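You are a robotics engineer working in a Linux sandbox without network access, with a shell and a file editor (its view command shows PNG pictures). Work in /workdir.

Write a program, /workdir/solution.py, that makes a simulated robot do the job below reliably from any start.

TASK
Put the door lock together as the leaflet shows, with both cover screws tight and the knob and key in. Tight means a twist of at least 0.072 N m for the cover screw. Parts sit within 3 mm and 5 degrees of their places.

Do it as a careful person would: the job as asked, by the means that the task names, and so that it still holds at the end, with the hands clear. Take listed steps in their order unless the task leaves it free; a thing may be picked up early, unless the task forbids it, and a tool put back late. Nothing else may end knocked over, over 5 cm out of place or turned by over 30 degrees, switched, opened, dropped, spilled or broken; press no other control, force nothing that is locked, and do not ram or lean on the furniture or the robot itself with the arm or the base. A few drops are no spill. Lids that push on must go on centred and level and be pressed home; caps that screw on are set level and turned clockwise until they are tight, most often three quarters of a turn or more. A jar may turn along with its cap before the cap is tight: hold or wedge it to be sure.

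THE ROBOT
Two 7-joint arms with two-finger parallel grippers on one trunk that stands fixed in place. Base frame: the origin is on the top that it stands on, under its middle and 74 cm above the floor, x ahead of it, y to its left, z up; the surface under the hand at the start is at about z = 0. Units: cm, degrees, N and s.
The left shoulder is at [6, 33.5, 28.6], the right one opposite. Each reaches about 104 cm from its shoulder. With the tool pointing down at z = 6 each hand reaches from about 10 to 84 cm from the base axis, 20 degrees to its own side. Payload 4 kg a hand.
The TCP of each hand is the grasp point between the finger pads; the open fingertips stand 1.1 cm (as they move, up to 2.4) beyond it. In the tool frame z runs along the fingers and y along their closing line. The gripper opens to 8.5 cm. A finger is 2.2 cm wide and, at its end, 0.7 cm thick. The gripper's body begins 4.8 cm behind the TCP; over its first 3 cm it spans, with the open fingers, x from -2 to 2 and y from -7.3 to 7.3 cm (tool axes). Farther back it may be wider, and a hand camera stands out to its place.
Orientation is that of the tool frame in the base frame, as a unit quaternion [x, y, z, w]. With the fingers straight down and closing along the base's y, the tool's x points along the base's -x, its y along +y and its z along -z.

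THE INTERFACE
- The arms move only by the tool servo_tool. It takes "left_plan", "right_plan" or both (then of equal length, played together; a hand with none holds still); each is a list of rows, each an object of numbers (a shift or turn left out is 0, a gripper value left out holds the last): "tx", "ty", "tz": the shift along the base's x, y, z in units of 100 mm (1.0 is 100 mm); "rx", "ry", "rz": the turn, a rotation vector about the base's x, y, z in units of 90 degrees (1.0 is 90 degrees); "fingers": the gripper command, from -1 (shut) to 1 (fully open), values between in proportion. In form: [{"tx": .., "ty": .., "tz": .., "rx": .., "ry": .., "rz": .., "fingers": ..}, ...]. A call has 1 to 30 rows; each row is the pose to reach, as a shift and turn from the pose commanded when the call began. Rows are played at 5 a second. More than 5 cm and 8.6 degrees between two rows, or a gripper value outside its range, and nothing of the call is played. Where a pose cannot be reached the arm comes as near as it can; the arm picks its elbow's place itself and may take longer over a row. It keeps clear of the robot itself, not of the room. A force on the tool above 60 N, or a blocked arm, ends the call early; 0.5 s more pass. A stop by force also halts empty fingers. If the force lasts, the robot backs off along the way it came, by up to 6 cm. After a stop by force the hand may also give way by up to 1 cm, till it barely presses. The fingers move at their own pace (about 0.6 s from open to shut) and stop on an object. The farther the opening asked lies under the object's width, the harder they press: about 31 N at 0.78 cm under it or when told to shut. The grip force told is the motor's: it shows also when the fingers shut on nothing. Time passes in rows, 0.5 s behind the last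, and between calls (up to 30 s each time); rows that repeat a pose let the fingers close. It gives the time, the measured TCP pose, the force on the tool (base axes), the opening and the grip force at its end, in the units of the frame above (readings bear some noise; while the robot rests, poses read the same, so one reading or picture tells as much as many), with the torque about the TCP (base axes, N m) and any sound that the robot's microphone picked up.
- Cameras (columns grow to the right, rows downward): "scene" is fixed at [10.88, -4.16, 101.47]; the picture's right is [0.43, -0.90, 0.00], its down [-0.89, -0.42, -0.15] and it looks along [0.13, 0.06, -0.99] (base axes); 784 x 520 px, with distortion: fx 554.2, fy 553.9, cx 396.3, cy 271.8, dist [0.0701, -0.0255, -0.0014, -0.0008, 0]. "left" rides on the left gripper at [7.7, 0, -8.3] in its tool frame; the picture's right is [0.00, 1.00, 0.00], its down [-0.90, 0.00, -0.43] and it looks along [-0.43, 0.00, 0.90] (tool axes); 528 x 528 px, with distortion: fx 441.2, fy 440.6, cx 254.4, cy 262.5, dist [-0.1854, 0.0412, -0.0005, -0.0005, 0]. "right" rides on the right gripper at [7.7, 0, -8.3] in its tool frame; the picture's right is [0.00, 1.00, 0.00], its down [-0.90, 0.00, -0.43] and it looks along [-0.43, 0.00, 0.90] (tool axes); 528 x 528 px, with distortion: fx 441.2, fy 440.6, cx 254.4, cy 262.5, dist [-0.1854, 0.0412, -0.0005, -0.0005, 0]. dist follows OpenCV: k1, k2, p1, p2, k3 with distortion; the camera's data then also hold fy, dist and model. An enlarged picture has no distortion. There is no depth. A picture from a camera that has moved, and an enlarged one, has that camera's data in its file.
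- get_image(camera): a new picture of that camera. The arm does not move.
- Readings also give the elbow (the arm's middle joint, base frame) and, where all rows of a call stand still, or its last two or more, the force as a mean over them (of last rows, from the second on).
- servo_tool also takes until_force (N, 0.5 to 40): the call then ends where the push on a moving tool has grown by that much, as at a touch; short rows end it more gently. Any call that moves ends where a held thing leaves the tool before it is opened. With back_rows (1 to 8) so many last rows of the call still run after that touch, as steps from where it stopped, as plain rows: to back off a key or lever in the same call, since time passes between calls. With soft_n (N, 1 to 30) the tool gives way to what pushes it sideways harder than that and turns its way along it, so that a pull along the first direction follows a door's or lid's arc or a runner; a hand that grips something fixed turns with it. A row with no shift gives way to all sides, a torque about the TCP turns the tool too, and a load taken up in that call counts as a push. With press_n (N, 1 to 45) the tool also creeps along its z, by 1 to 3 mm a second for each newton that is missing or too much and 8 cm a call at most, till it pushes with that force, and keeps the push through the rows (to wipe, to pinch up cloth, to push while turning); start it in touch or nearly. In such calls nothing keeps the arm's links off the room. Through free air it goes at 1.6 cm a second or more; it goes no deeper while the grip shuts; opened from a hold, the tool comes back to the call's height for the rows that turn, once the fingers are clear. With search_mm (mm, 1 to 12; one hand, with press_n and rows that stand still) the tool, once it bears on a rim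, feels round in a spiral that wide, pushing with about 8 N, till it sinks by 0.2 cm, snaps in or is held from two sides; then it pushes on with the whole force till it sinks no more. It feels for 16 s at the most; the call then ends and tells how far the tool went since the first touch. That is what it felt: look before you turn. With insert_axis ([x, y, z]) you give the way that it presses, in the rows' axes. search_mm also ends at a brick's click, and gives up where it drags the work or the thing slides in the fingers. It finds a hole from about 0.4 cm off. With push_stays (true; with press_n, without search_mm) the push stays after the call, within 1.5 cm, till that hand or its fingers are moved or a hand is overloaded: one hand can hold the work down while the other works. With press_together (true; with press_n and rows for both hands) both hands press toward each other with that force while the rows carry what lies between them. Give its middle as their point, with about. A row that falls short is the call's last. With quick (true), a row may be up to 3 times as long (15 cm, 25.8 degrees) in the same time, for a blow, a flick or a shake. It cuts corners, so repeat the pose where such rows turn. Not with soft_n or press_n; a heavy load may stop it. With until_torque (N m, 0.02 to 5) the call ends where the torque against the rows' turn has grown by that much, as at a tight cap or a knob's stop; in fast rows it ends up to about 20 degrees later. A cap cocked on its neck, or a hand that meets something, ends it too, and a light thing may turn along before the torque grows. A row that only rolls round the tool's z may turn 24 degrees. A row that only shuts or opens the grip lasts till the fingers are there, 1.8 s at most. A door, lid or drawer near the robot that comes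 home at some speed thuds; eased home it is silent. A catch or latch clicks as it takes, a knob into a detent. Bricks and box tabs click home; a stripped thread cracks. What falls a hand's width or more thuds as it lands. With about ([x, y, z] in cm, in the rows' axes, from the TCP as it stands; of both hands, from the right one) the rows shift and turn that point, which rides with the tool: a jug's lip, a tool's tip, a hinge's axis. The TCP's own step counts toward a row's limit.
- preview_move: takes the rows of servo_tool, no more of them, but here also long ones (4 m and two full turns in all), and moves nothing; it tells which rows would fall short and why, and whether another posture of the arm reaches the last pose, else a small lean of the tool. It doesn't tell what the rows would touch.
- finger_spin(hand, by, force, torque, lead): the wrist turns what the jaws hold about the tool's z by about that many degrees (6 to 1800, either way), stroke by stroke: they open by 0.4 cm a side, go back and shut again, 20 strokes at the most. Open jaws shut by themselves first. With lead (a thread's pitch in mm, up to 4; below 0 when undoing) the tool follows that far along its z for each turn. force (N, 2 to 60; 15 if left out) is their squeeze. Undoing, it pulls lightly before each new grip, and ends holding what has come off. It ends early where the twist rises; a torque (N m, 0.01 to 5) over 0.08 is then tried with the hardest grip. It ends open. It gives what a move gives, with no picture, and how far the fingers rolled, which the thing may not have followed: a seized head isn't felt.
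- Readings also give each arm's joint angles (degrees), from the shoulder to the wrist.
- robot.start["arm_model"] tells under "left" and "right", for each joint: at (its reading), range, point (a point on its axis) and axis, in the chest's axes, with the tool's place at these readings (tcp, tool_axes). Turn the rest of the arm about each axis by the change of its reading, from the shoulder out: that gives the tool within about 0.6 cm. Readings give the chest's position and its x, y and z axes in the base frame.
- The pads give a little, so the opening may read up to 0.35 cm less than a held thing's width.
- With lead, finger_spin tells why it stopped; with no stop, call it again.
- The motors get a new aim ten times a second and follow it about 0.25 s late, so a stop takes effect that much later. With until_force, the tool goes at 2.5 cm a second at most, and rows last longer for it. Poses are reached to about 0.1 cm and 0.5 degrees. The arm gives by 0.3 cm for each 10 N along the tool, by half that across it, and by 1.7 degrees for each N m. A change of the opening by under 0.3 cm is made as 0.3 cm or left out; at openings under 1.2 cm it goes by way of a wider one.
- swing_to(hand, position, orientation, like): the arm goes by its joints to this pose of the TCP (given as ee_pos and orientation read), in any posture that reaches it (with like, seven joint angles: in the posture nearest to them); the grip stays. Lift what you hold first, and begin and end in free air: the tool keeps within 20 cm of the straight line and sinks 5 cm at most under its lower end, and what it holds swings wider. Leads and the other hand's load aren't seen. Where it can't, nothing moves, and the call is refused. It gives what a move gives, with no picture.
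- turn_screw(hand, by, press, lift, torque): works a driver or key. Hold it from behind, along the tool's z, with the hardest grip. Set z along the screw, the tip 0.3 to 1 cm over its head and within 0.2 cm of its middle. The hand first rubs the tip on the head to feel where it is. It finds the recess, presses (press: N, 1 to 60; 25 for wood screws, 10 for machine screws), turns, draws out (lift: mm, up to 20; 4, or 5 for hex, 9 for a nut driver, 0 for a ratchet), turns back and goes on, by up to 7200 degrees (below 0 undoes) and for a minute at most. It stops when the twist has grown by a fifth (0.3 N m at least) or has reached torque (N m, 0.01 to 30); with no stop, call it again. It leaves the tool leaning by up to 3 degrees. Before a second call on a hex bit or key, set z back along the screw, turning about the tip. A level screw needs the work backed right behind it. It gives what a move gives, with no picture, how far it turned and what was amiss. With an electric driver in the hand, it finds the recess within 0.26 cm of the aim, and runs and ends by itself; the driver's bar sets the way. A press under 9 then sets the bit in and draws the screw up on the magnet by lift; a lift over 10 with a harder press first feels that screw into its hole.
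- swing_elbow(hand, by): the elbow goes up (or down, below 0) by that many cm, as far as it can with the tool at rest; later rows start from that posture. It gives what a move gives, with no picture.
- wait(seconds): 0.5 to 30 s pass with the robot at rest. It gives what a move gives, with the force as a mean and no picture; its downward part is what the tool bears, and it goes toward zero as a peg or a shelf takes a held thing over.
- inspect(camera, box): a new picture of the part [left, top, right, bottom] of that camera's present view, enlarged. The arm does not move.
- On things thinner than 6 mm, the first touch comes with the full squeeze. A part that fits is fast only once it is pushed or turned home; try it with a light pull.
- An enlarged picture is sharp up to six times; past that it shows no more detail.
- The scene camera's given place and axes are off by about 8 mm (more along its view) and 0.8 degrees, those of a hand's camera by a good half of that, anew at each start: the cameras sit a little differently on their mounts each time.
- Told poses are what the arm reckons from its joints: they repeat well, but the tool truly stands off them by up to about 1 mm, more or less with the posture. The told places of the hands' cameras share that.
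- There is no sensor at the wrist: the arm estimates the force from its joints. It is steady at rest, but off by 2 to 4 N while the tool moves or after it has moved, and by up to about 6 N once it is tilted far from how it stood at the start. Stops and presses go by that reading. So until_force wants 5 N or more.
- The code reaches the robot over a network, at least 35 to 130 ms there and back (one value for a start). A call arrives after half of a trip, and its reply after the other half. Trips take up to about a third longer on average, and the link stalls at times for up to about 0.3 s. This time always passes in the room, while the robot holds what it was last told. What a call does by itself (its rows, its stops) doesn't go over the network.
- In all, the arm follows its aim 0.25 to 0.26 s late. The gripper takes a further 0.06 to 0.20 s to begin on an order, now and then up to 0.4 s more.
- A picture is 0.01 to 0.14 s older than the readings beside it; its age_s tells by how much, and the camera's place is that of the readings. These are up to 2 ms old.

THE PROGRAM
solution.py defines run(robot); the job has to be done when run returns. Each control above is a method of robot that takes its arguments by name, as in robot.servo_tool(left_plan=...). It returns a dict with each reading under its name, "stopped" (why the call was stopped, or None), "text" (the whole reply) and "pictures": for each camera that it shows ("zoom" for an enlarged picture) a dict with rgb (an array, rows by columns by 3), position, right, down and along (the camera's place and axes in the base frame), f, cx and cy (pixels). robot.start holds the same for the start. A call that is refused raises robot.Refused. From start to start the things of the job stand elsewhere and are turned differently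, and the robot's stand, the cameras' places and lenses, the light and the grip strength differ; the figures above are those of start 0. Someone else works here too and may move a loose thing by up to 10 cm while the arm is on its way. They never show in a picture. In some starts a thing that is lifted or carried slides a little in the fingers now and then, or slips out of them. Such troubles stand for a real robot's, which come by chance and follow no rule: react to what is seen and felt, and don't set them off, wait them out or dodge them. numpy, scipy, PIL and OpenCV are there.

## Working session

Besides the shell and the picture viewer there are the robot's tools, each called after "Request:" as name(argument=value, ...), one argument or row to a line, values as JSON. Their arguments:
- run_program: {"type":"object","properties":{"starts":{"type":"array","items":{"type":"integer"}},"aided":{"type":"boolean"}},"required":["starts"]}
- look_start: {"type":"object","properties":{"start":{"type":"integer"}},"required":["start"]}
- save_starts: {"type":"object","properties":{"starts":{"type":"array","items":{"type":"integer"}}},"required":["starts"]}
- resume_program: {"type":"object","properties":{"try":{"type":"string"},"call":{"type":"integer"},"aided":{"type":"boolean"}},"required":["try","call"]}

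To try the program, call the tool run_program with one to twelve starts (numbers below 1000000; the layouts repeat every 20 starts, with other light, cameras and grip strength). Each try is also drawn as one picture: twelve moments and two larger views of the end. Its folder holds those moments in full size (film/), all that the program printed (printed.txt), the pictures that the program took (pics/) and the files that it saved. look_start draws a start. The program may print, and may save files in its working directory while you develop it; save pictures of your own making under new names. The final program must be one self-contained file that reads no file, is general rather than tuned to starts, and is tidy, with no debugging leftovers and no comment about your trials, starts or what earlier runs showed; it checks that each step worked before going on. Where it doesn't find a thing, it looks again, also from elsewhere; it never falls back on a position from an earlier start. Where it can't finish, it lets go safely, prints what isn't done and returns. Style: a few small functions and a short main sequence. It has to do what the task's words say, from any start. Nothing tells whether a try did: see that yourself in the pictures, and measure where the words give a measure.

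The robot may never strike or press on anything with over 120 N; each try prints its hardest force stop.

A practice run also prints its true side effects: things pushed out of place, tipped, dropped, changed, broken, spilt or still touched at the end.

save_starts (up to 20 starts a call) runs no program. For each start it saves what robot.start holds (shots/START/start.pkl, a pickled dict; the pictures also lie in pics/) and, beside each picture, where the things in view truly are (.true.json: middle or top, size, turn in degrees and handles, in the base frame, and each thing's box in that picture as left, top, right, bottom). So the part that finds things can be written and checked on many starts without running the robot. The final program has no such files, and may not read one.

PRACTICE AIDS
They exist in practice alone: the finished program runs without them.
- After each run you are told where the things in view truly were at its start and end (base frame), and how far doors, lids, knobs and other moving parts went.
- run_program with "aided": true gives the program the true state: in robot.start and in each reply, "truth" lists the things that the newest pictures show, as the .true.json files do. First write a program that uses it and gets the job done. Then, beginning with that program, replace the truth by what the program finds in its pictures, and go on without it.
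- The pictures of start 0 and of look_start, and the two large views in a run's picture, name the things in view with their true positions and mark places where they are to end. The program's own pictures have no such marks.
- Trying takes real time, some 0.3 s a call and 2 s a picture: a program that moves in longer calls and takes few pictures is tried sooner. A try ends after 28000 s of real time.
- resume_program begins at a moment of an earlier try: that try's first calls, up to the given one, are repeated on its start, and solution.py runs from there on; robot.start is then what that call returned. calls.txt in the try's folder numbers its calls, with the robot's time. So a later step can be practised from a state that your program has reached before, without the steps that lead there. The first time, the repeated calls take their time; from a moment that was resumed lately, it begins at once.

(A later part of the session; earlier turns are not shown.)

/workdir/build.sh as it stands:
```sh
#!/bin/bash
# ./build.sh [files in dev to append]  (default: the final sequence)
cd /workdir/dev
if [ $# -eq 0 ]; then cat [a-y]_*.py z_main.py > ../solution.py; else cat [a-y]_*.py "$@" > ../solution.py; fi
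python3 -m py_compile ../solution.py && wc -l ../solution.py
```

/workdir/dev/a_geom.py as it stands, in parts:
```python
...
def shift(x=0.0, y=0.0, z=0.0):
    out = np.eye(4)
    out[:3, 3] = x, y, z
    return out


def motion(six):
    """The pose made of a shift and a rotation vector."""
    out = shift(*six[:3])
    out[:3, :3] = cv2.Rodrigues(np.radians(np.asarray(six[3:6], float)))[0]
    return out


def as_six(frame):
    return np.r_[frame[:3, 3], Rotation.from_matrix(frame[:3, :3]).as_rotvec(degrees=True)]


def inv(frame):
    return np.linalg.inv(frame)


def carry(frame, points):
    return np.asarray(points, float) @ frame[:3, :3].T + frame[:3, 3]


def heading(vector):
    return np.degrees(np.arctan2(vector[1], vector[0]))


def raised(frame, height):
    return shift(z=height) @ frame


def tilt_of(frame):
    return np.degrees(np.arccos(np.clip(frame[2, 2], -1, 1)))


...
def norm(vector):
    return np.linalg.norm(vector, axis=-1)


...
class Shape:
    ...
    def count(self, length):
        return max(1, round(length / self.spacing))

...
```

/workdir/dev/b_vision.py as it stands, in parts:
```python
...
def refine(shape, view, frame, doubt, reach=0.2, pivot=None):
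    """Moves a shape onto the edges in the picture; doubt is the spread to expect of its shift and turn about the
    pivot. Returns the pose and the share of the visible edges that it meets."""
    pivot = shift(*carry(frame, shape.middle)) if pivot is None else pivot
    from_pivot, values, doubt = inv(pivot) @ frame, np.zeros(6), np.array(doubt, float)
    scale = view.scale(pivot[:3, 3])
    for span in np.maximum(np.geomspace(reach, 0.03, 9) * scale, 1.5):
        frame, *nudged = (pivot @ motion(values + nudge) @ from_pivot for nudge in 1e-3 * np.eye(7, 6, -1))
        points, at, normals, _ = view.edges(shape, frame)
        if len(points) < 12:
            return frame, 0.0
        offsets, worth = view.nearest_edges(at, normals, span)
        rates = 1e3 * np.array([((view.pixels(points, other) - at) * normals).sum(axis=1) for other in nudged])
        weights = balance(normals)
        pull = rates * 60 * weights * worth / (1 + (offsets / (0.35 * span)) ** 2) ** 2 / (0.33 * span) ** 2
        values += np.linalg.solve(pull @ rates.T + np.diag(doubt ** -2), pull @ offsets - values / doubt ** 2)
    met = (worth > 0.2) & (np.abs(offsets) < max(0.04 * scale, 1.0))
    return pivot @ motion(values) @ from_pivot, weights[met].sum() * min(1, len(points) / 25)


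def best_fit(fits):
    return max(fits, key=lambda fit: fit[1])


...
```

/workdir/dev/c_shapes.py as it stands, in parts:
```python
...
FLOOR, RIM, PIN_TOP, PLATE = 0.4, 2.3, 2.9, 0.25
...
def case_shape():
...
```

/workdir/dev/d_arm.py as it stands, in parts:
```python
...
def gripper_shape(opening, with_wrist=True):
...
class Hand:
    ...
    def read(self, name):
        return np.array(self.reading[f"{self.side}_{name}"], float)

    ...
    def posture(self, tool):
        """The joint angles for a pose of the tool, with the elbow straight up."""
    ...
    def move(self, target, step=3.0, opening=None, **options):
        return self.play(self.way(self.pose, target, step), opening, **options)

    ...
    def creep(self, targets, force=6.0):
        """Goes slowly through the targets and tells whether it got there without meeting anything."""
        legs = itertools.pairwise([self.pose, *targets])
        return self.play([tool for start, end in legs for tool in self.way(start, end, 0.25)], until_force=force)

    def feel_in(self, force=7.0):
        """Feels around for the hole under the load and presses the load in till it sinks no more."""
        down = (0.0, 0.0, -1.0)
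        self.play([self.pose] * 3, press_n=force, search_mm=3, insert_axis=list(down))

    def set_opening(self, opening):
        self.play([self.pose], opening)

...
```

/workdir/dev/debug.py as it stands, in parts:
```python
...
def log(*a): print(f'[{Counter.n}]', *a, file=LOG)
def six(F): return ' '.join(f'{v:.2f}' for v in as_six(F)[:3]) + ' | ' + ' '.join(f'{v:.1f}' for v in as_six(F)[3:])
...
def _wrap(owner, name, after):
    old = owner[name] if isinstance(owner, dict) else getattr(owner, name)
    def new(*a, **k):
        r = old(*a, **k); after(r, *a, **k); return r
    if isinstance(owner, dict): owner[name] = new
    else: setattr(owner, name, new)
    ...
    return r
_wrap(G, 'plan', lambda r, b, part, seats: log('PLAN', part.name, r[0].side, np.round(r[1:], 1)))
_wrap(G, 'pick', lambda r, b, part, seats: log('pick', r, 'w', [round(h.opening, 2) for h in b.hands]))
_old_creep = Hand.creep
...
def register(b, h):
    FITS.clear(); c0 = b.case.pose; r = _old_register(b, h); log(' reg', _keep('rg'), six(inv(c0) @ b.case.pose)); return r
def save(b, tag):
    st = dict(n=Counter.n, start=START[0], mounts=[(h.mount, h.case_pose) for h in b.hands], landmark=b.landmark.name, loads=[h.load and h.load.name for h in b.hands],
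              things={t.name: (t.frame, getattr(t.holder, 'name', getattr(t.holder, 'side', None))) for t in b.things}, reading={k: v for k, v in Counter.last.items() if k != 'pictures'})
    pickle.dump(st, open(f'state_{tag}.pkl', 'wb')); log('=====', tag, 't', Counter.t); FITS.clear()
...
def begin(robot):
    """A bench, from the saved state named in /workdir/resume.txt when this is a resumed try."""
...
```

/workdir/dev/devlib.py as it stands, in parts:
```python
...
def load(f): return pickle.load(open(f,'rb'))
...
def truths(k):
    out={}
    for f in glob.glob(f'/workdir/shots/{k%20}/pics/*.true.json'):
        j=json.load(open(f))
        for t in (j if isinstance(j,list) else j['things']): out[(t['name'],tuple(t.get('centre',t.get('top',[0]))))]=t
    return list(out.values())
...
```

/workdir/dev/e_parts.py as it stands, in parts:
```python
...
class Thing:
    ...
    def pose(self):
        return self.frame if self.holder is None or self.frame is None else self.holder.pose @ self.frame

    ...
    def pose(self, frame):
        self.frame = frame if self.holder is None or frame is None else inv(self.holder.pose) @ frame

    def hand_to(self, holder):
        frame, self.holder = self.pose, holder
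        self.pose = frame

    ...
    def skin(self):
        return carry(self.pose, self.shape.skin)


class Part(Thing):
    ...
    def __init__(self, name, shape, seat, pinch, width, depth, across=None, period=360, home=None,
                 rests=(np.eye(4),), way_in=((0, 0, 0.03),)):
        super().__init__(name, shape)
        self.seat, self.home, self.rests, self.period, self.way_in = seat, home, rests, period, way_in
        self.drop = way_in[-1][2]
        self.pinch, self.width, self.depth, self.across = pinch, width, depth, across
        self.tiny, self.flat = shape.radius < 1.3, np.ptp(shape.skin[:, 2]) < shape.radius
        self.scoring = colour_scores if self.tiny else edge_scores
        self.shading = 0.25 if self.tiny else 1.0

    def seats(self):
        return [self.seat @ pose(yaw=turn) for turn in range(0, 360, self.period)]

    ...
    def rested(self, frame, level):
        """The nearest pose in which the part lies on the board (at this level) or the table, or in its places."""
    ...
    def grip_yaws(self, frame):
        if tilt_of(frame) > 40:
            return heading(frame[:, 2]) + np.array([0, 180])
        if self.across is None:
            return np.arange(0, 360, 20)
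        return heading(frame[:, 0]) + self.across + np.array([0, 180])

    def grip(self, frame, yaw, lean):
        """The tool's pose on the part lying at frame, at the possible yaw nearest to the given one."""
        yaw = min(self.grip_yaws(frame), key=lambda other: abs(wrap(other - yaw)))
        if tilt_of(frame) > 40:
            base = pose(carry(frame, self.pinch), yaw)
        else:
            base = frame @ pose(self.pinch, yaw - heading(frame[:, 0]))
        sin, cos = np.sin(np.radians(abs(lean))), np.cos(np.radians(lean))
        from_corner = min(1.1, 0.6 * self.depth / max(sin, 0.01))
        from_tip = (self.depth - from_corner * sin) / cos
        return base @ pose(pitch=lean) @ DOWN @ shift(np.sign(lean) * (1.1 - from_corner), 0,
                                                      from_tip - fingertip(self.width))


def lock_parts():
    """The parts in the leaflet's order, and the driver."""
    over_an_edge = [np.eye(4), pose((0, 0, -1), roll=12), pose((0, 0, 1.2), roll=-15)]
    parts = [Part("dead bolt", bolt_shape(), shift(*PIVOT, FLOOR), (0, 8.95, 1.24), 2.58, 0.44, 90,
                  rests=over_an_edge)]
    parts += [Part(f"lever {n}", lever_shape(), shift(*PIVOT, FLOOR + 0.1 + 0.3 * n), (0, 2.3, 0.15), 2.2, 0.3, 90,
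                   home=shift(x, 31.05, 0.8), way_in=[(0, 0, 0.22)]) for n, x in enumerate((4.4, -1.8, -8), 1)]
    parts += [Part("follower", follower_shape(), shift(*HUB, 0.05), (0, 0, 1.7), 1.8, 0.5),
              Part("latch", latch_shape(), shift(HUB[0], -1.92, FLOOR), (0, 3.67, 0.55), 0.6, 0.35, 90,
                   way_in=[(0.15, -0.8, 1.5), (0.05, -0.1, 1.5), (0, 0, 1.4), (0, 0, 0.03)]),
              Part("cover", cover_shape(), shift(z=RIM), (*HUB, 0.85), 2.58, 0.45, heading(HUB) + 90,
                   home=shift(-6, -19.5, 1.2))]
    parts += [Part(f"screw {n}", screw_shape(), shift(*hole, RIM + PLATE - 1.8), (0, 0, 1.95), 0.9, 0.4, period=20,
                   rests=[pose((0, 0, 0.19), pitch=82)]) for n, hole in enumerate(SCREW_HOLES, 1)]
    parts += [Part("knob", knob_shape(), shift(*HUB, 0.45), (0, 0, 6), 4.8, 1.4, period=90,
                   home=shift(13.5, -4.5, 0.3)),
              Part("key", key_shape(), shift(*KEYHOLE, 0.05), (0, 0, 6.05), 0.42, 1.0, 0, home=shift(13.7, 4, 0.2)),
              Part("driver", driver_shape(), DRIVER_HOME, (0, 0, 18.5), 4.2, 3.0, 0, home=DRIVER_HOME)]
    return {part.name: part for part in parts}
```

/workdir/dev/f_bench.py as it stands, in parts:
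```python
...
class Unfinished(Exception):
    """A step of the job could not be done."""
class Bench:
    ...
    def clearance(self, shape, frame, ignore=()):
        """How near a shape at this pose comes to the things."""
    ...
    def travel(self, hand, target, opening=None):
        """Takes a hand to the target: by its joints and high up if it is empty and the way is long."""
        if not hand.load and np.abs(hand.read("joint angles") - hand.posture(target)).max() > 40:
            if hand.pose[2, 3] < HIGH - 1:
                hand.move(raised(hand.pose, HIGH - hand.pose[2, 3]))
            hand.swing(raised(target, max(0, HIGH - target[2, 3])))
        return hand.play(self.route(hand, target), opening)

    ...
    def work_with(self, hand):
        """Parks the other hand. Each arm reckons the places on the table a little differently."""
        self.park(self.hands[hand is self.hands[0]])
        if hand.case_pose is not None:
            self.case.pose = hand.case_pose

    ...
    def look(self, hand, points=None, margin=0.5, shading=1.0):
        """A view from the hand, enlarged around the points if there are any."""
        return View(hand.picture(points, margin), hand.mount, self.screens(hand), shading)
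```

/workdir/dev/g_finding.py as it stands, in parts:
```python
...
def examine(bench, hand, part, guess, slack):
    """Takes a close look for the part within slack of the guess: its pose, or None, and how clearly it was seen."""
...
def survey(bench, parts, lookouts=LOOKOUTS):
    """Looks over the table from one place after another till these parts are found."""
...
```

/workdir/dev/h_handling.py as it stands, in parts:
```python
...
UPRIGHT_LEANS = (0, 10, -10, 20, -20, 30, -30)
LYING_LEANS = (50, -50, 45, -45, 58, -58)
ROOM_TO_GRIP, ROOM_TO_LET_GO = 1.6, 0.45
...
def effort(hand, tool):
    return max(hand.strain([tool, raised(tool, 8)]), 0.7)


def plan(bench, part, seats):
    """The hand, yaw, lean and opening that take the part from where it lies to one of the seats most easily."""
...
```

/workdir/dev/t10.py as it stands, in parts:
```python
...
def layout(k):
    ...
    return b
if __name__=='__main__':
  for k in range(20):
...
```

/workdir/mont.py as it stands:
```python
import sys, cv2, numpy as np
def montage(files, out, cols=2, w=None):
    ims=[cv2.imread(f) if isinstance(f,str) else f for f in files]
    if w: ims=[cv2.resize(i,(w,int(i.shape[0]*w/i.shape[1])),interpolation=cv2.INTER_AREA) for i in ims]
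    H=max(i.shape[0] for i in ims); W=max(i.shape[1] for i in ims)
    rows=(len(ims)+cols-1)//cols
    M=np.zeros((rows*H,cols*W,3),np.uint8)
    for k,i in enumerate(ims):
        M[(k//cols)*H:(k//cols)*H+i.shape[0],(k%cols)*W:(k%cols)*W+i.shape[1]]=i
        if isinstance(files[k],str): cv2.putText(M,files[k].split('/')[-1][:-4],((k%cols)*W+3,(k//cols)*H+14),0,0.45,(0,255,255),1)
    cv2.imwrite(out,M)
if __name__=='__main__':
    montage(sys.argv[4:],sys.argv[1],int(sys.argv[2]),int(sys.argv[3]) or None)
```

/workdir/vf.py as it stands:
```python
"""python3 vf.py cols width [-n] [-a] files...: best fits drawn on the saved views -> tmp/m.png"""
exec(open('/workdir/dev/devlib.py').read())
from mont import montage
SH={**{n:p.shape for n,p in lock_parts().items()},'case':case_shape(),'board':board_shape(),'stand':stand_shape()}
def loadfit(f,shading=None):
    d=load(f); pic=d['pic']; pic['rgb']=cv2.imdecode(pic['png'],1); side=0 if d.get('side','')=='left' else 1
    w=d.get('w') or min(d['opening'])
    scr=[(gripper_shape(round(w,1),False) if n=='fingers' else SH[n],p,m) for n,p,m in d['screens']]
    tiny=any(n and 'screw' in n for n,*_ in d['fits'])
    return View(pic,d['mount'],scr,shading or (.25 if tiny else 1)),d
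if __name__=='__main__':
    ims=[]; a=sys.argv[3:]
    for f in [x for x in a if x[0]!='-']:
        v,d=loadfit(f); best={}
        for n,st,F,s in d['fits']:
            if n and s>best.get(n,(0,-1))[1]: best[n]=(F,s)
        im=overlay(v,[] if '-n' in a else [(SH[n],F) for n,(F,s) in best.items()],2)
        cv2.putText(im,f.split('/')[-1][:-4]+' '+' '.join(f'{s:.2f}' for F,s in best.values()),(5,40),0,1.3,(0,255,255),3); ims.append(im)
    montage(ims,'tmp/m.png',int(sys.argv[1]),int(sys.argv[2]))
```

```bash
cd /workdir && python3 - <<'EOF'
def sub(f, a, b, n=1):
    s=open(f).read(); assert s.count(a)>=1, (f,a); open(f,'w').write(s.replace(a,b) if n==0 else s.replace(a,b,n))
sub('dev/e_parts.py','shift(*hole, RIM + PLATE - 1.8), (0, 0, 1.95)','shift(*hole, RIM - 0.35), (0, 0, 1.95)')
sub('dev/h_handling.py','LYING_LEANS = (50, -50, 45, -45, 58, -58)','LYING_LEANS = (35, -35, 25, -25, 45, -45, 15, -15, 55, -55)')
EOF
cat > dev/t13.py <<'EOF'
exec(open('/workdir/dev/t10.py').read().split("if __name__")[0])
import sys
for k in range(int(sys.argv[1]),20,2):
    b=layout(k); t=time.time()
    for n in list(b.parts)[:7]: b.parts[n].frame=b.parts[n].seat
    for n in ('screw 1','screw 2'):
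        p=b.parts[n]
        if p.frame is None: continue
        F=p.pose; m=p.middle; o=[]
        for a in range(0,360,45):
            p.pose=pose(m,a-heading(F[:,2]))@shift(*-m)@F
            try:
                h,yaw,lean,w=plan(b,p,p.seats()); T=p.grip(p.pose,yaw,lean)
                o.append(f"{h.side[0]}{lean:3d}{'!' if w<p.width+1 else ' '}{effort(h,T):.2f}".replace('0.70','   ').replace('0.','.'))
            except Unfinished: o.append('NONE    ')
        print(k,m.round(0)[:2],' | '.join(o),round(time.time()-t),flush=True); p.frame=p.seat
EOF
(timeout 500 python3 dev/t13.py 0 > tmp/a.txt 2>&1 & timeout 500 python3 dev/t13.py 1 > tmp/b.txt 2>&1; wait); cat tmp/a.txt tmp/b.txt
```

```text
0 [ 41. -16.] NONE     | l-15     | NONE     | r-15     | NONE     | l 55 .95 | l-15     | l-15 .81 53
0 [ 46. -21.] NONE     | l-15     | l-15 .85 | NONE     | l 45 .80 | NONE     | NONE     | NONE     93
2 [ 51. -12.] NONE     | NONE     | NONE     | r-15!    | r-15 .87 | r-15 .94 | r-15     | NONE     50
2 [ 48. -12.] NONE     | l-15     | l-15 .78 | NONE     | l 45 .90 | l-15     | NONE     | l-15 .98 92
4 [ 36. -38.] NONE     | NONE     | NONE     | l 45 .81 | NONE     | NONE     | NONE     | NONE     30
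4 [ 45. -21.] NONE     | NONE     | NONE     | NONE     | NONE     | NONE     | NONE     | NONE     76
6 [ 48. -23.] NONE     | l-15 .74 | l-15 .85 | r-15     | NONE     | NONE     | NONE     | NONE     40
6 [52. -1.] NONE     | NONE     | l-45     | r 45!.87 | NONE     | NONE     | r 45!.94 | NONE     95
8 [ 38. -16.] l-15     | l-15     | l-15 .85 | r-15 .72 | l-15     | l 45 .85 | l-15     | r-45     40
8 [ 32. -30.] NONE     | NONE     | l-15 .97 | l-15 .96 | l-15     | NONE     | r-45!.79 | NONE     63
10 [ 40. -32.] NONE     | NONE     | NONE     | l 45 1.01 | l 45!.73 | r-15 .93 | NONE     | NONE     43
10 [ 41. -37.] NONE     | NONE     | NONE     | l 45 .82 | l 45 .93 | NONE     | NONE     | NONE     67
1 [ 44. -21.] NONE     | NONE     | l-15 .85 | r-15     | l-15 .72 | NONE     | NONE     | NONE     47
1 [35.  5.] l-45     | l-45     | l-45 .91 | r 45 .94 | l-45 .92 | l-15     | l-15     | l-15     84
3 [ 42. -20.] NONE     | NONE     | NONE     | NONE     | l 45 .82 | NONE     | NONE     | NONE     48
3 [ 50. -18.] NONE     | NONE     | NONE     | NONE     | NONE     | NONE     | NONE     | NONE     91
5 [ 49. -23.] NONE     | NONE     | NONE     | NONE     | NONE     | NONE     | NONE     | NONE     46
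5 [ 39. -29.] NONE     | NONE     | l 45 .89 | l-15 1.01 | l 45 .74 | NONE     | NONE     | NONE     72
7 [46.  2.] NONE     | l 45 .91 | l-45 .73 | r 45 .89 | l-15 .77 | NONE     | NONE     | NONE     55
7 [50. -7.] NONE     | NONE     | NONE     | NONE     | NONE     | NONE     | NONE     | NONE     119
9 [38.  3.] NONE     | r-15     | NONE     | NONE     | r-15     | NONE     | r-15 .74 | NONE     72
9 [ 33. -18.] NONE     | NONE     | l-15 .89 | l-15 .98 | l 45 .89 | l 45 .87 | NONE     | NONE     115
```

```bash
cd /workdir && cat > dev/h_handling.py <<'EOF'


# ---------------------------------------------------------------- picking and placing

LEANS = (0, 10, -10, 20, -20, 30, -30)
RIGHTING_LEANS = (-27, -34)
ROOM_TO_GRIP, ROOM_TO_LET_GO = 1.6, 0.45
HELD = np.array([0.15, 0.06, 0.04, 1, 2, 1.5])
SLIPPED = (0.3, 0.06, 0.3, 6, 8, 3)


def room_at(bench, part, tool, opening):
    """How freely the gripper comes down to this pose."""
    gripper = gripper_shape(round(opening, 1))
    return min(bench.clearance(gripper, raised(tool, height), [part]) for height in (0, 1, 2.5, 5))


def effort(hand, tool):
    """A cost that grows steeply as the arm's joints near their limits at this pose."""
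    strain = max(hand.strain([tool, raised(tool, 8)]), 0.7)
    return strain + 10 * max(0, strain - 0.92) if strain < 1.04 else np.inf


def grips(bench, part, start, seats):
    """The grips on the part at start with which an arm reaches a seat: cost, grip, and the tool's poses there."""
    leans = RIGHTING_LEANS if tilt_of(start) > tilt_of(seats[0]) + 40 else LEANS
    for hand, yaw, lean in itertools.product(bench.hands, part.grip_yaws(start), leans):
        taking = part.grip(start, yaw, lean)
        least = effort(hand, taking)

        def cost(setting):
            return (max(least, effort(hand, setting)) + norm((setting @ hand.eye - bench.case.pose)[:2, 3]) / 50
                    + abs(hand.posture(taking)[6] - hand.posture(setting)[6]) / 1500)

        if least < np.inf:
            settings = sorted((bench.case.pose @ seat @ inv(start) @ taking for seat in seats), key=cost)
            total = cost(settings[0]) + abs(lean - leans[0]) / 80 + norm(start[:3, 3] - hand.shoulder) / 300
            yield total, (start, hand, yaw, lean), taking, [tool for tool in settings if effort(hand, tool) < np.inf]


def plan(bench, part, starts, seats):
    """The start, hand, yaw, lean and opening that take the part to one of the seats most easily, or None."""
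    options = sorted((grip for start in starts for grip in grips(bench, part, start, seats)), key=lambda grip: grip[0])
    for extra, margin in ((ROOM_TO_GRIP, 0.3), (ROOM_TO_GRIP, -0.05), (0.7, -0.05)):
        for _, grip, taking, settings in options:
            if settings and room_at(bench, part, taking, part.width + extra) > min(margin, part.under) and any(
                    room_at(bench, part, raised(tool, part.drop), part.width + ROOM_TO_LET_GO) > min(margin, part.under)
                    for tool in settings):
                return *grip, part.width + extra
    return None


def regrip_place(bench, part):
    """A free place on the board (case frame) at which the part would lie so that a hand can take it to its seat."""
    lying = inv(pose(bench.case.pose[:3, 3])) @ part.rested(part.pose, bench.case.pose[2, 3])
    lying[:2, 3] = 0
    places = [bench.case.pose @ pose((x, y, 0), yaw) @ lying
              for x, y, yaw in itertools.product((-4, 4), (14, 22), range(0, 360, 45))]
    found = plan(bench, part, [place for place in places
                               if bench.clearance(part.shape, place, [part, bench.board]) > 1.5], part.seats())
    if not found:
        raise Unfinished(f"no hand can take the {part.name} to its place")
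    return inv(bench.case.pose) @ found[0]


def pick(bench, part, hand, yaw, lean, opening):
    """Takes hold of the part and tells whether that worked."""
    bench.work_with(hand)
    grip = part.grip(part.pose, yaw, lean)
    clear = part.skin[:, 2].max() - carry(grip, gripper_shape(round(opening, 1)).skin)[:, 2].min() + 0.8
    bench.travel(hand, raised(grip, clear + 5), opening)
    for slack in (2.0, 0.5):
        before = part.middle
        part.pose, _ = examine(bench, hand, part, part.pose, slack)
        if part.frame is None or norm(part.middle - before) > 1.2:
            return False
        grip = part.grip(part.pose, yaw, lean)
        hand.move(raised(grip, clear), step=1.5)
    hand.creep([grip])
    if hand.pose[2, 3] < grip[2, 3] + 0.2:
        hand.set_opening(0)
        if max(0.12, part.width - 0.6) < hand.opening < part.width + 0.2:
            hand.load = part
            part.hand_to(hand)
            return True
    let_go(bench, hand, opening, clear)
    return False


def let_go(bench, hand, opening, rise):
    hand.set_opening(opening)
    if hand.load:
        hand.load.hand_to(bench.case)
        hand.load = None
    hand.move(raised(hand.pose, rise), step=1.0)


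def still_held(bench, hand):
    """Tells whether the load is still between the fingers; if it has fallen, its pose is forgotten."""
    part = hand.load
    if hand.opening > max(0.12, part.width - 0.6):
        return True
    hand.load, part.holder, part.frame = None, bench.case, None
    return False


def measure(bench, hand):
    """Measures the lock and the held part from the same place and tells whether the part is still in the hand."""
    part = hand.load
    if not still_held(bench, hand):
        return False
    register(bench, hand)
    view = bench.look(hand, part.skin, 0.8, part.shading)
    pivot = hand.pose @ shift(*carry(part.frame, part.pinch))
    turns, doubt = ((-30, 0, 30), HELD + (0, 0, 0, 0, 0, 12)) if part.period == 90 else ((0,), HELD)
    found, share = best_fit(refine(part.shape, view, part.pose @ pose(yaw=turn), doubt, reach, pivot)
                            for turn in turns for reach in (0.12, 0.3))
    if share < 0.7:
        slides = itertools.product((-0.3, 0, 0.3), (0,), (0, 0.4), (-12, 0, 12), (-10, 0, 10), (0,))
        slid = best_fit(refine(part.shape, view, pivot @ motion(slide) @ inv(pivot) @ found, SLIPPED, 0.3, pivot)
                        for slide in slides)
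        found, share = best_fit([(found, share + 0.1), slid])
    if share > 0.4:
        part.pose = found
    return True


def best_seat(bench, hand, seats):
    """The seat to which the hand brings its load most easily."""
    part = hand.load

    def cost(seat):
        tool = raised(bench.case.pose @ seat @ inv(part.frame), part.drop)
        room = room_at(bench, part, tool, part.width + ROOM_TO_LET_GO)
        return effort(hand, tool) + norm(as_six(inv(hand.pose) @ tool)[3:]) / 600 - 3 * min(room, 0.3)

    return min(seats, key=cost)


def place(bench, hand, seats):
    """Sets the held part on one of the seats and lets go; tells whether it got there."""
    part = hand.load
    seat, (x, y, _) = best_seat(bench, hand, seats), part.way_in[0]

    def tool_at(*offset):
        return bench.case.pose @ shift(*offset) @ seat @ inv(part.frame)

    entry = next(height for height in np.arange(part.way_in[0][2] + 0.3, 9, 0.1)
                 if bench.clearance(part.shape, bench.case.pose @ shift(x, y, height) @ seat, [part]) > 0.2)
    bench.travel(hand, tool_at(x, y, entry + 1.5))
    for _ in range(4):
        for _ in range(2):
            if not measure(bench, hand):
                return False
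            seat = best_seat(bench, hand, seats)
            hand.move(tool_at(x, y, max(entry, hand.pose[2, 3] - tool_at(0, 0, 0)[2, 3])), step=1.0)
            hand.move(tool_at(x, y, entry), step=0.5)
        hand.creep([tool_at(*offset) for offset in part.way_in])
        if not part.flat and hand.pose[2, 3] > tool_at(0, 0, 0.2)[2, 3]:
            hand.feel_in()
        if not measure(bench, hand):
            return False
        if is_seated(bench, part, seats, part.drop):
            let_go(bench, hand, part.width + ROOM_TO_LET_GO, entry + 4)
            return True
        hand.move(raised(hand.pose, tool_at(0, 0, entry)[2, 3] - hand.pose[2, 3]), step=0.5)
    raise Unfinished(f"the {part.name} does not go in")


def is_seated(bench, part, seats, gap=0.0):
    offsets = [as_six(inv(bench.case.pose @ seat) @ part.pose) for seat in seats]
    return any(norm(off[:2]) < 0.25 and abs(off[2]) < 0.3 + gap and norm(off[3:6 if part.period == 360 else 5]) < 3.5
               for off in offsets)


def fit(bench, part):
    """Brings a part to its seat, by way of a new grip if need be, and sees that it lies there."""
    for _ in range(8):
        survey(bench, [part])
        if part.frame is None:
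            raise Unfinished(f"the {part.name} was not found")
        seats = part.seats()
        grip = plan(bench, part, [part.pose], seats)
        if not grip:
            seats = [regrip_place(bench, part)]
            grip = plan(bench, part, [part.pose], seats)
        if not grip:
            raise Unfinished(f"no hand can get at the {part.name}")
        hand = grip[1]
        if pick(bench, part, *grip[1:]) and place(bench, hand, seats):
            register(bench, hand)
            part.pose, _ = examine(bench, hand, part, part.pose, 0.5)
            if part.frame is not None and is_seated(bench, part, part.seats()):
                return
    raise Unfinished(f"the {part.name} could not be fitted")
EOF
python3 - <<'EOF'
def sub(f, a, b, n=1):
    s=open(f).read(); assert s.count(a)>=1, (f,a); open(f,'w').write(s.replace(a,b) if n==0 else s.replace(a,b,n))
sub('dev/e_parts.py','0.6 * self.depth','0.4 * self.depth')
sub('dev/e_parts.py','        self.drop = way_in[-1][2]\n','        self.drop = way_in[-1][2]\n        self.under = -0.02 if shape.radius < 1.3 else 1\n')
sub('dev/b_vision.py','weights[met].sum() * min(1, len(points) / 25)','weights[met].sum() * min(1, len(points) / max(25, 0.12 * len(shape.lines)))')
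sub('dev/debug.py',"""_wrap(G, 'plan', lambda r, b, part, seats: log('PLAN', part.name, r[0].side, np.round(r[1:], 1)))
_wrap(G, 'pick', lambda r, b, part, seats: log(""","""_wrap(G, 'plan', lambda r, b, part, starts, seats: log('PLAN', part.name, *(['none'] if not r else [six(inv(b.case.pose) @ r[0]), r[1].side, np.round(r[2:], 1)])))
_wrap(G, 'pick', lambda r, b, part, *a: log(""")
EOF
cat > dev/t13.py <<'EOF'
exec(open('/workdir/dev/t10.py').read().split("if __name__")[0])
import sys
for k in range(int(sys.argv[1]),20,2):
    b=layout(k); t=time.time()
    for n in list(b.parts)[:7]: b.parts[n].frame=b.parts[n].seat
    for n in ('screw 1','screw 2'):
        p=b.parts[n]
        if p.frame is None: continue
        F=p.pose; m=p.middle; o=[]; R=regrip_place(b,p)
        for a in range(0,360,45):
            p.pose=pose(m,a-heading(F[:,2]))@shift(*-m)@F
            r=plan(b,p,[p.pose],[R])
            if r:
                _,h,yaw,lean,w=r; T=p.grip(p.pose,yaw,lean)
                o.append(f"{h.side[0]}{lean:3d}{'!' if w<p.width+1 else ' '}{effort(h,T):.2f}".replace('0.70','   ').replace('0.','.'))
            else: o.append('NONE    ')
        print(k,m.round(0)[:2],R[:2,3].round(),round(heading(R[:,2])),'|'.join(o),round(time.time()-t),flush=True); p.frame=p.seat
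EOF
(timeout 500 python3 dev/t13.py 0 > tmp/a.txt 2>&1 & timeout 500 python3 dev/t13.py 1 > tmp/b.txt 2>&1; wait); cat tmp/a.txt tmp/b.txt
python3 - <<'EOF'
exec(open('/workdir/dev/devlib.py').read())
print({n:(len(p.shape.lines),len(p.shape.tubes)) for n,p in lock_parts().items()}, len(case_shape().lines))
EOF
```

```text
0 [ 41. -16.] [-4. 22.] 35 r  0    |r  0!   |NONE    |r  0    |l  0    |l  0!   |r  0 .75|r  0     6
0 [ 46. -21.] [-4. 22.] -129 l  0!   |l  0    |r 10 .82|r  0    |l-30    |r-10    |r  0    |r-10     8
2 [ 51. -12.] [-4. 14.] 176 l  0 .88|r  0    |r  0 .75|r 20 .86|r  0    |r  0    |r 20    |r  0 .71 2
2 [ 48. -12.] [-4. 22.] -117 l  0    |l-10    |r  0 .76|r  0    |r  0    |r  0    |r  0    |r  0     3
4 [ 36. -38.] [-4. 22.] 44 NONE    |NONE    |NONE    |l-30 .88|NONE    |r-20!2.11|NONE    |NONE     5
4 [ 45. -21.] [-4. 22.] -140 l 10 1.51|NONE    |r-10    |r  0    |NONE    |l-30 1.47|r  0    |r  0 .76 9
6 [ 48. -23.] [-4. 22.] 56 NONE    |r-10    |r  0    |l 10    |NONE    |NONE    |l  0 .96|NONE     4
6 [52. -1.] [-4. 22.] -94 r-10 .87|l  0    |l-10 .73|NONE    |l 10 1.42|l  0    |r-20    |r 10 .73 7
8 [ 38. -16.] [-4. 22.] 28 r  0    |r  0    |r  0    |r  0    |r  0 .71|r  0 .71|r  0 .76|r  0     1
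8 [ 32. -30.] [-4. 22.] -89 l  0 .75|l  0 .72|r-20 .88|l-30 .80|l-20    |r-10 .87|r-20 .90|r  0 1.39 3
10 [ 40. -32.] [-4. 22.] 48 l-30 .71|NONE    |NONE    |r-20 1.23|l-30!   |r-20 1.42|NONE    |l-30 .98 4
10 [ 41. -37.] [-4. 22.] -150 NONE    |NONE    |NONE    |l 20    |NONE    |r-30 1.34|NONE    |NONE     9
12 [43. -4.] [-4. 22.] 38 r  0    |l  0    |l  0    |l  0    |l  0    |l  0    |l  0    |r  0     1
14 [ 52. -15.] [-4. 22.] 47 l  0 .86|l 20    |l-10 .85|l  0    |l 10 .89|l 30 .74|r  0 .72|r  0     3
Traceback (most recent call last):
  File "/workdir/dev/t13.py", line 9, in <module>
    F=p.pose; m=p.middle; o=[]; R=regrip_place(b,p)
                                  ~~~~~~~~~~~~^^^^^
  File "/workdir/dev/h_handling.py", line 62, in regrip_place
    raise Unfinished(f"no hand can take the {part.name} to its place")
Unfinished: no hand can take the screw 2 to its place
1 [ 44. -21.] [-4. 22.] 15 r  0    |r  0    |r  0    |r  0 .74|r  0    |r  0    |r  0    |r  0     1
1 [35.  5.] [-4. 22.] -130 r  0 .82|l-20    |l-20 .80|r  0    |r  0    |r  0    |r  0    |r  0     3
3 [ 42. -20.] [-4. 22.] 40 l-30    |r  0    |r  0!   |NONE    |l 10    |l  0    |r 10!.84|r 10 .87 6
3 [ 50. -18.] [-4. 22.] -105 l 10    |l 10    |NONE    |r  0    |l  0 .84|NONE    |l  0 .72|l  0 .74 9
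5 [ 49. -23.] [-4. 22.] 31 NONE    |NONE    |NONE    |NONE    |NONE    |NONE    |r-10    |NONE     9
5 [ 39. -29.] [-4. 22.] -124 l-10 .73|r-20 1.97|NONE    |l-30 .88|l  0 .90|r  0 .82|NONE    |r-10 .91 12
7 [46.  2.] [-4. 22.] 42 r-30!   |l  0    |l  0    |l  0    |r-20    |NONE    |l  0 .83|r  0!    5
7 [50. -7.] [-4. 22.] -114 l 10!1.02|NONE    |l  0 .85|r  0    |NONE    |NONE    |l  0    |NONE     12
9 [38.  3.] [-4. 14.] 180 r  0    |r  0    |r  0!   |r 10!.73|r 10    |NONE    |r  0 .90|r  0     4
9 [ 33. -18.] [-4. 22.] -75 r  0 1.53|NONE    |r-30    |r-10 .88|l-30    |l-30    |r-10!.77|r-10 .88 7
11 [ 52. -11.] [-4. 14.] 163 l  0 .88|NONE    |r  0 .75|r  0    |r 10!2.10|r 20 1.32|r  0    |r  0 .71 3
11 [35. 10.] [-4. 22.] -97 l-10    |l-10    |l-10 .82|r  0    |l-10 .90|NONE    |l-10    |l-20     5
13 [ 36. -25.] [-4. 14.] 169 NONE    |NONE    |NONE    |r-30 1.56|NONE    |NONE    |NONE    |NONE     6
13 [ 44. -19.] [-4. 22.] -99 NONE    |l-10    |l-20 .80|l-30!1.96|NONE    |NONE    |NONE    |NONE     10
15 [ 36. -24.] [-4. 22.] 24 r-20    |l-30!.86|NONE    |l  0    |r  0 .86|l 30 1.38|r-30!   |NONE     6
15 [37.  6.] [-4. 22.] -127 l  0    |l  0    |l  0 .84|r  0    |l  0 .89|l  0    |l  0    |l  0     8
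17 [ 37. -38.] [-4. 22.] 44 NONE    |r 10 1.04|r 10 .85|r  0 .95|NONE    |r  0 .87|r  0 .85|r  0 .83 2
17 [ 42. -20.] [-4. 22.] -127 l  0    |l  0    |NONE    |r  0    |l  0 .79|l  0!   |l  0    |l  0     5
19 [47. -4.] [-4. 14.] -173 r-10 .86|r  0    |r-10    |NONE    |r  0    |r 10!.72|r  0!   |r  0     4
19 [32. 11.] [-4. 22.] -75 l-20    |l-20    |l-10 .91|r-20    |r  0    |l-20 .73|l-20    |l-20     6
{'dead bolt': (492, 8), 'lever 1': (278, 0), 'lever 2': (278, 0), 'lever 3': (278, 0), 'follower': (516, 30), 'latch': (607, 21), 'cover': (770, 6), 'screw 1': (120, 34), 'screw 2': (120, 34), 'knob': (212, 3), 'key': (72, 124), 'driver': (24, 307)} 969
```

```bash
cd /workdir && python3 - <<'EOF'
exec(open('/workdir/dev/devlib.py').read())
for k in (6,5,13):
    for t in truths(k):
        if 'cover screw' in t['name'] or t['name']=='lock case': print(k,t)
EOF
ls runs/007_start9 runs/009_start29 | head -60
```

```text
6 {'name': 'cover screw', 'centre': [48.5, -22.8, 1.3], 'size': [0.9, 0.9, 2.2], 'yaw': -79.0, 'tilt': 82, 'foot_top_z': [0.6, 2.0]}
6 {'name': 'cover screw', 'centre': [51.7, -0.6, 1.3], 'size': [0.9, 0.9, 2.2], 'yaw': 41.0, 'tilt': 82, 'foot_top_z': [0.6, 2.0]}
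6 {'name': 'lock case', 'centre': [34.0, -6.5, 2.5], 'size': [15.0, 11.0, 2.9], 'yaw': -90.0, 'tilt': 0, 'foot_top_z': [1.0, 3.9]}
5 {'name': 'cover screw', 'centre': [48.7, -23.2, 1.3], 'size': [0.9, 0.9, 2.2], 'yaw': -14.0, 'tilt': 82, 'foot_top_z': [0.6, 2.0], 'box': [-41, 257, -22, 271]}
5 {'name': 'cover screw', 'centre': [38.9, -29.3, 1.3], 'size': [0.9, 0.9, 2.2], 'yaw': -79.0, 'tilt': 82, 'foot_top_z': [0.6, 2.0]}
13 {'name': 'cover screw', 'centre': [36.1, -25.3, 1.3], 'size': [0.9, 0.9, 2.2], 'yaw': 79.0, 'tilt': 82, 'foot_top_z': [0.6, 2.0]}
13 {'name': 'cover screw', 'centre': [44.1, -19.2, 1.3], 'size': [0.9, 0.9, 2.2], 'yaw': -9.0, 'tilt': 82, 'foot_top_z': [0.6, 2.0]}
runs/007_start9:
calls.txt
film
film.png
left0.pkl
left1.pkl
left2.pkl
left3.pkl
left4.pkl
left5.pkl
left6.pkl
leftf0.pkl
leftf1.pkl
leftf2.pkl
leftw0.pkl
leftw1.pkl
leftw2.pkl
pics
printed.txt
right0.pkl
right1.pkl
right2.pkl
right3.pkl
right4.pkl
right5.pkl
right6.pkl
rightf0.pkl
rightf1.pkl
rightf2.pkl
rightw0.pkl
rightw1.pkl
rightw2.pkl
solution.py

runs/009_start29:
calls.txt
film
film.png
left_p0.pkl
left_p1.pkl
log.txt
pics
printed.txt
right_p0.pkl
right_p1.pkl
s0.pkl
s0_00.pkl
s0_01.pkl
s0_02.pkl
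s0_10.pkl
s0_11.pkl
s0_12.pkl
s0_20.pkl
s0_21.pkl
s0_22.pkl
s1.pkl
s1_00.pkl
s1_01.pkl
s1_02.pkl
s1_10.pkl
```

```bash
cd /workdir && cat > dev/exp9.py <<'EOF'

def run(robot):
    b, done = begin(robot)
    b.landmark = b.parts['cover']
    s = b.parts['screw 2']
    if done == 'cover':
        s.pose = b.case.pose @ pose((17.7, 5.9, 0), -73) @ shift(-1.1) @ s.rests[0]
    steps = [('cover', None)] + [(n.replace(' ', ''), lambda n=n: fit(b, b.parts[n])) for n in ['screw 1', 'screw 2']]
    steps = steps[[n for n, _ in steps].index(done) + 1:]
    try:
        for n, f in steps:
            f()
            save(b, n)
    except Unfinished as e:
        print('unfinished', e); log('unfinished', e)
EOF
./build.sh debug.py exp9.py; echo /workdir/runs/016_start6/state_cover.pkl > resume.txt; sed -n 1,3p runs/016_start6/calls.txt; tail -2 runs/016_start6/calls.txt
```

```text
1347 ../solution.py
1 1.3 s servo_tool
2 6.0 s swing_to
3 7.6 s servo_tool
370 556.9 s inspect
371 559.4 s servo_tool
```

Request:
resume_program(
  try="016_start6",
  call=324,
  aided=true,
)

```text
start 6: the program ran to its end; ended at 718 s after 106 calls; force stops 0; side effects: none; picture: runs/017_start6/film.png
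truly, at the start (base frame, cm): dead bolt middle [21.5, 12.3, 1.9], turned 177.0 degrees; lock lever middle [26.0, 26.2, 2.0], turned -90.0 degrees; lock lever middle [32.2, 26.2, 2.0], turned -90.0 degrees; lock lever middle [38.4, 26.2, 2.0], turned -90.0 degrees; latch follower middle [38.6, 17.0, 2.2], turned -39.0 degrees; spring latch middle [47.2, 14.2, 1.9], turned -73.0 degrees; lock cover middle [28.0, -26.0, 2.9], turned -90.0 degrees; door knob middle [45.5, -15.6, 4.8], turned -5.0 degrees; door key middle [47.7, -2.5, 4.8], turned -90.0 degrees; cover screw middle [48.5, -22.8, 1.3], turned -79.0 degrees; cover screw middle [51.7, -0.6, 1.3], turned 41.0 degrees; electric cross screwdriver middle [46.9, -31.5, 16.9], turned -90.0 degrees; way bar (green end pushed in: it drives in; red: o middle [46.4, -31.5, 11.8], slid to 0.5 (shut -0.5, open 0.5); lock leaflet middle [63.7, -6.5, 13.3], turned -90.0 degrees; lock work board middle [36.5, -6.5, 2.3], turned -90.0 degrees; lock case middle [34.0, -6.5, 2.5], turned -90.0 degrees
truly, at the end (base frame, cm): dead bolt middle [31.6, -2.5, 2.3], turned -90.0 degrees; latch follower middle [36.4, -9.3, 2.3], turned -90.0 degrees; spring latch middle [36.4, -4.2, 2.3], turned -90.0 degrees; lock cover middle [33.9, -6.5, 4.0], turned -90.0 degrees; door knob middle [45.5, -15.6, 4.8], turned -5.0 degrees; door key middle [47.7, -2.5, 4.8], turned -90.0 degrees; cover screw middle [33.9, -2.0, 3.3], turned -93.0 degrees; cover screw middle [51.7, -0.6, 1.3], turned 41.0 degrees; electric cross screwdriver middle [46.9, -31.5, 16.9], turned -90.0 degrees; way bar (green end pushed in: it drives in; red: o middle [46.4, -31.5, 11.8], slid to 0.5 (shut -0.5, open 0.5); electric cross screwdriver shaft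 middle [47.0, -31.5, 6.5], turned to -0.0 degrees (shut 0.0, open 360.0); tool block middle [47.0, -31.5, 4.5], turned -90.0 degrees; cross screwdriver middle [34.0, -41.5, 2.5], turned 0.0 degrees; washing tub middle [48.5, -62.5, 5.0], turned -90.0 degrees; orange gym shorts middle [49.5, -64.1, 4.1], its own corners (two of the hem, then the upper outer ends) [[53.2, -66.3, 0.6], [52.4, -58.1, 0.6], [52.0, -56.6, 3.2], [60.6, -65.2, 1.9]], the middle of its top edge [50.9, -57.1, 7.6], 17% lying open
truly, parts that move: way bar (green end pushed in: it drives in; red: o slides from -5 (shut) to 5 (open) mm: 5 at the start, 5 to 5 on the way, 5 at the end; electric cross screwdriver shaft turns from 0 (shut) to 360 (open) degrees: -0 at the start, -0 to -0 on the way, -0 at the end
unfinished the screw 1 was not found
```

```bash
cd /workdir && cut -c1-250 runs/017_start6/log.txt; ls runs/017_start6/fits | tr '\n' ' '
```

```text
[324] PLAN screw 1 none
[324] PLAN screw 1 -4.00 22.00 0.19 | -27.1 78.8 31.2 left [218.2 -27.    2.5]
[324] PLAN screw 1 13.63 -17.05 0.19 | -26.9 78.8 31.0 right [218.  -10.    2.5]
[329] examine screw 1 r 0.87 0.87 13.75 -16.99 0.22 | -27.8 78.5 32.0 0.79
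[331] examine screw 1 r 0.90 0.92 13.76 -16.98 0.29 | -27.9 78.5 32.1 0.71
[333] creep 1.65 True left [-0.02 -0.   -0.09] F [-0.4 -0.4 -0.2]
[334] pick True w [3.07, 0.88]
[337]  reg 0.00 0.00 0.00 0.00 0.00 | -0.0 0.0 0.0
[338] measure 0.92 0.95 hand -0.04 -0.03 0.06 | 0.2 0.9 0.0  off -3.95 17.51 0.20 | -26.8 79.8 31.2 w 0.88 
[341]  reg 0.00 0.00 0.00 0.00 0.00 | -0.0 0.0 0.0
[342] measure 0.91 0.92 hand -0.05 0.03 -0.02 | 0.1 0.2 0.0  off -4.09 17.46 -1.40 | -27.0 79.0 31.2 w 0.88 
[345] creep 0.34 True left [0.02 0.09 0.13] F [0.5 0.7 1. ]
[346]  reg 0.00 0.00 0.00 0.00 0.00 | -0.0 0.0 0.0
[347] measure 0.91 0.91 hand -0.01 -0.01 0.02 | 0.2 -0.0 -0.0  off -3.93 17.59 -1.60 | -27.1 78.2 31.3 w 0.88 
[350]  reg 0.00 0.00 0.00 0.00 0.00 | -0.0 0.0 0.0
[351] examine screw 1 r 0.59 0.86 -4.02 22.03 0.27 | -26.8 78.6 31.5 0.84
[351] PLAN screw 1 -4.02 22.03 0.27 | -26.8 78.6 31.5 left [218.  -27.    2.5]
[357] examine screw 1 l 0.52 0.96 -3.84 22.10 0.33 | -26.6 78.8 31.3 0.90
[359] examine screw 1 l 0.36 0.58 -3.84 22.10 0.33 | -26.6 78.8 31.3 NO
[359] pick False w [2.48, 1.41]
[364] examine screw 1 l 0.67 0.71 -3.99 22.06 0.20 | -26.6 78.8 30.6 0.80
[364] PLAN screw 1 -3.99 22.06 0.20 | -26.6 78.8 30.6 left [217.6 -27.    2.5]
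[367] examine screw 1 l 0.53 0.64 -3.78 22.15 0.20 | -26.8 78.8 30.8 0.68
[369] examine screw 1 l 0.61 0.61 -3.75 22.09 0.19 | -27.4 78.6 31.6 0.68
[371] creep 1.69 True left [-0.02  0.04 -0.03] F [-0.2 -1.2  0.3]
[372] pick True w [0.88, 1.41]
[374]  reg 0.98 0.98 -0.02 -0.05 0.01 | -0.0 0.0 -0.4
[375] measure 0.80 0.96 hand -0.05 0.04 -0.01 | -0.7 2.0 0.2  off -0.03 0.05 2.25 | -1.6 1.5 60.4 w 0.88 
[378]  reg 0.94 0.94 -0.01 -0.03 0.03 | -0.0 -0.0 -0.1
[379] measure 0.94 0.95 hand -0.03 0.01 -0.01 | 0.5 0.1 -0.2  off 0.04 0.03 0.71 | 0.2 0.4 59.7 w 0.88 
[382] creep 0.66 True left [-0.04 -0.04  0.12] F [-5.  -3.1  4.8]
[383]  reg 0.94 0.94 0.02 0.02 -0.03 | -0.0 0.0 -0.0
[384] measure 0.84 0.87 hand 0.01 -0.05 0.01 | 0.0 0.2 -0.1  off -0.02 -0.08 0.19 | -0.3 0.3 60.3 w 0.88 
[387]  reg 0.79 0.80 0.00 -0.01 0.02 | 0.0 0.0 -0.0
[388] examine screw 1 l 0.28 0.25 0.02 4.46 2.14 | -0.3 0.3 60.3 NO
[420] examine screw 1 r 0.26 0.26 13.72 7.85 0.21 | 8.6 81.6 -9.9 NO
[430] examine screw 1 r 0.18 0.17 12.73 -58.53 0.18 | 83.3 48.0 -95.7 NO
[430] unfinished the screw 1 was not found
329_ex0.pkl 331_ex0.pkl 337_rg0.pkl 338_me0.pkl 341_rg0.pkl 342_me0.pkl 346_rg0.pkl 347_me0.pkl 350_rg0.pkl 351_ex0.pkl 357_ex0.pkl 359_ex0.pkl 364_ex0.pkl 367_ex0.pkl 369_ex0.pkl 374_rg0.pkl 375_me0.pkl 378_rg0.pkl 379_me0.pkl 383_rg0.pkl 384_me0.pkl 387_rg0.pkl 388_ex0.pkl 420_ex0.pkl 430_ex0.pkl 
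```

```bash
cd /workdir && F=runs/017_start6/fits; python3 vf.py 4 450 $F/331_ex0.pkl $F/338_me0.pkl $F/357_ex0.pkl $F/359_ex0.pkl $F/369_ex0.pkl $F/379_me0.pkl $F/384_me0.pkl $F/388_ex0.pkl
```

```text
(no output)
```

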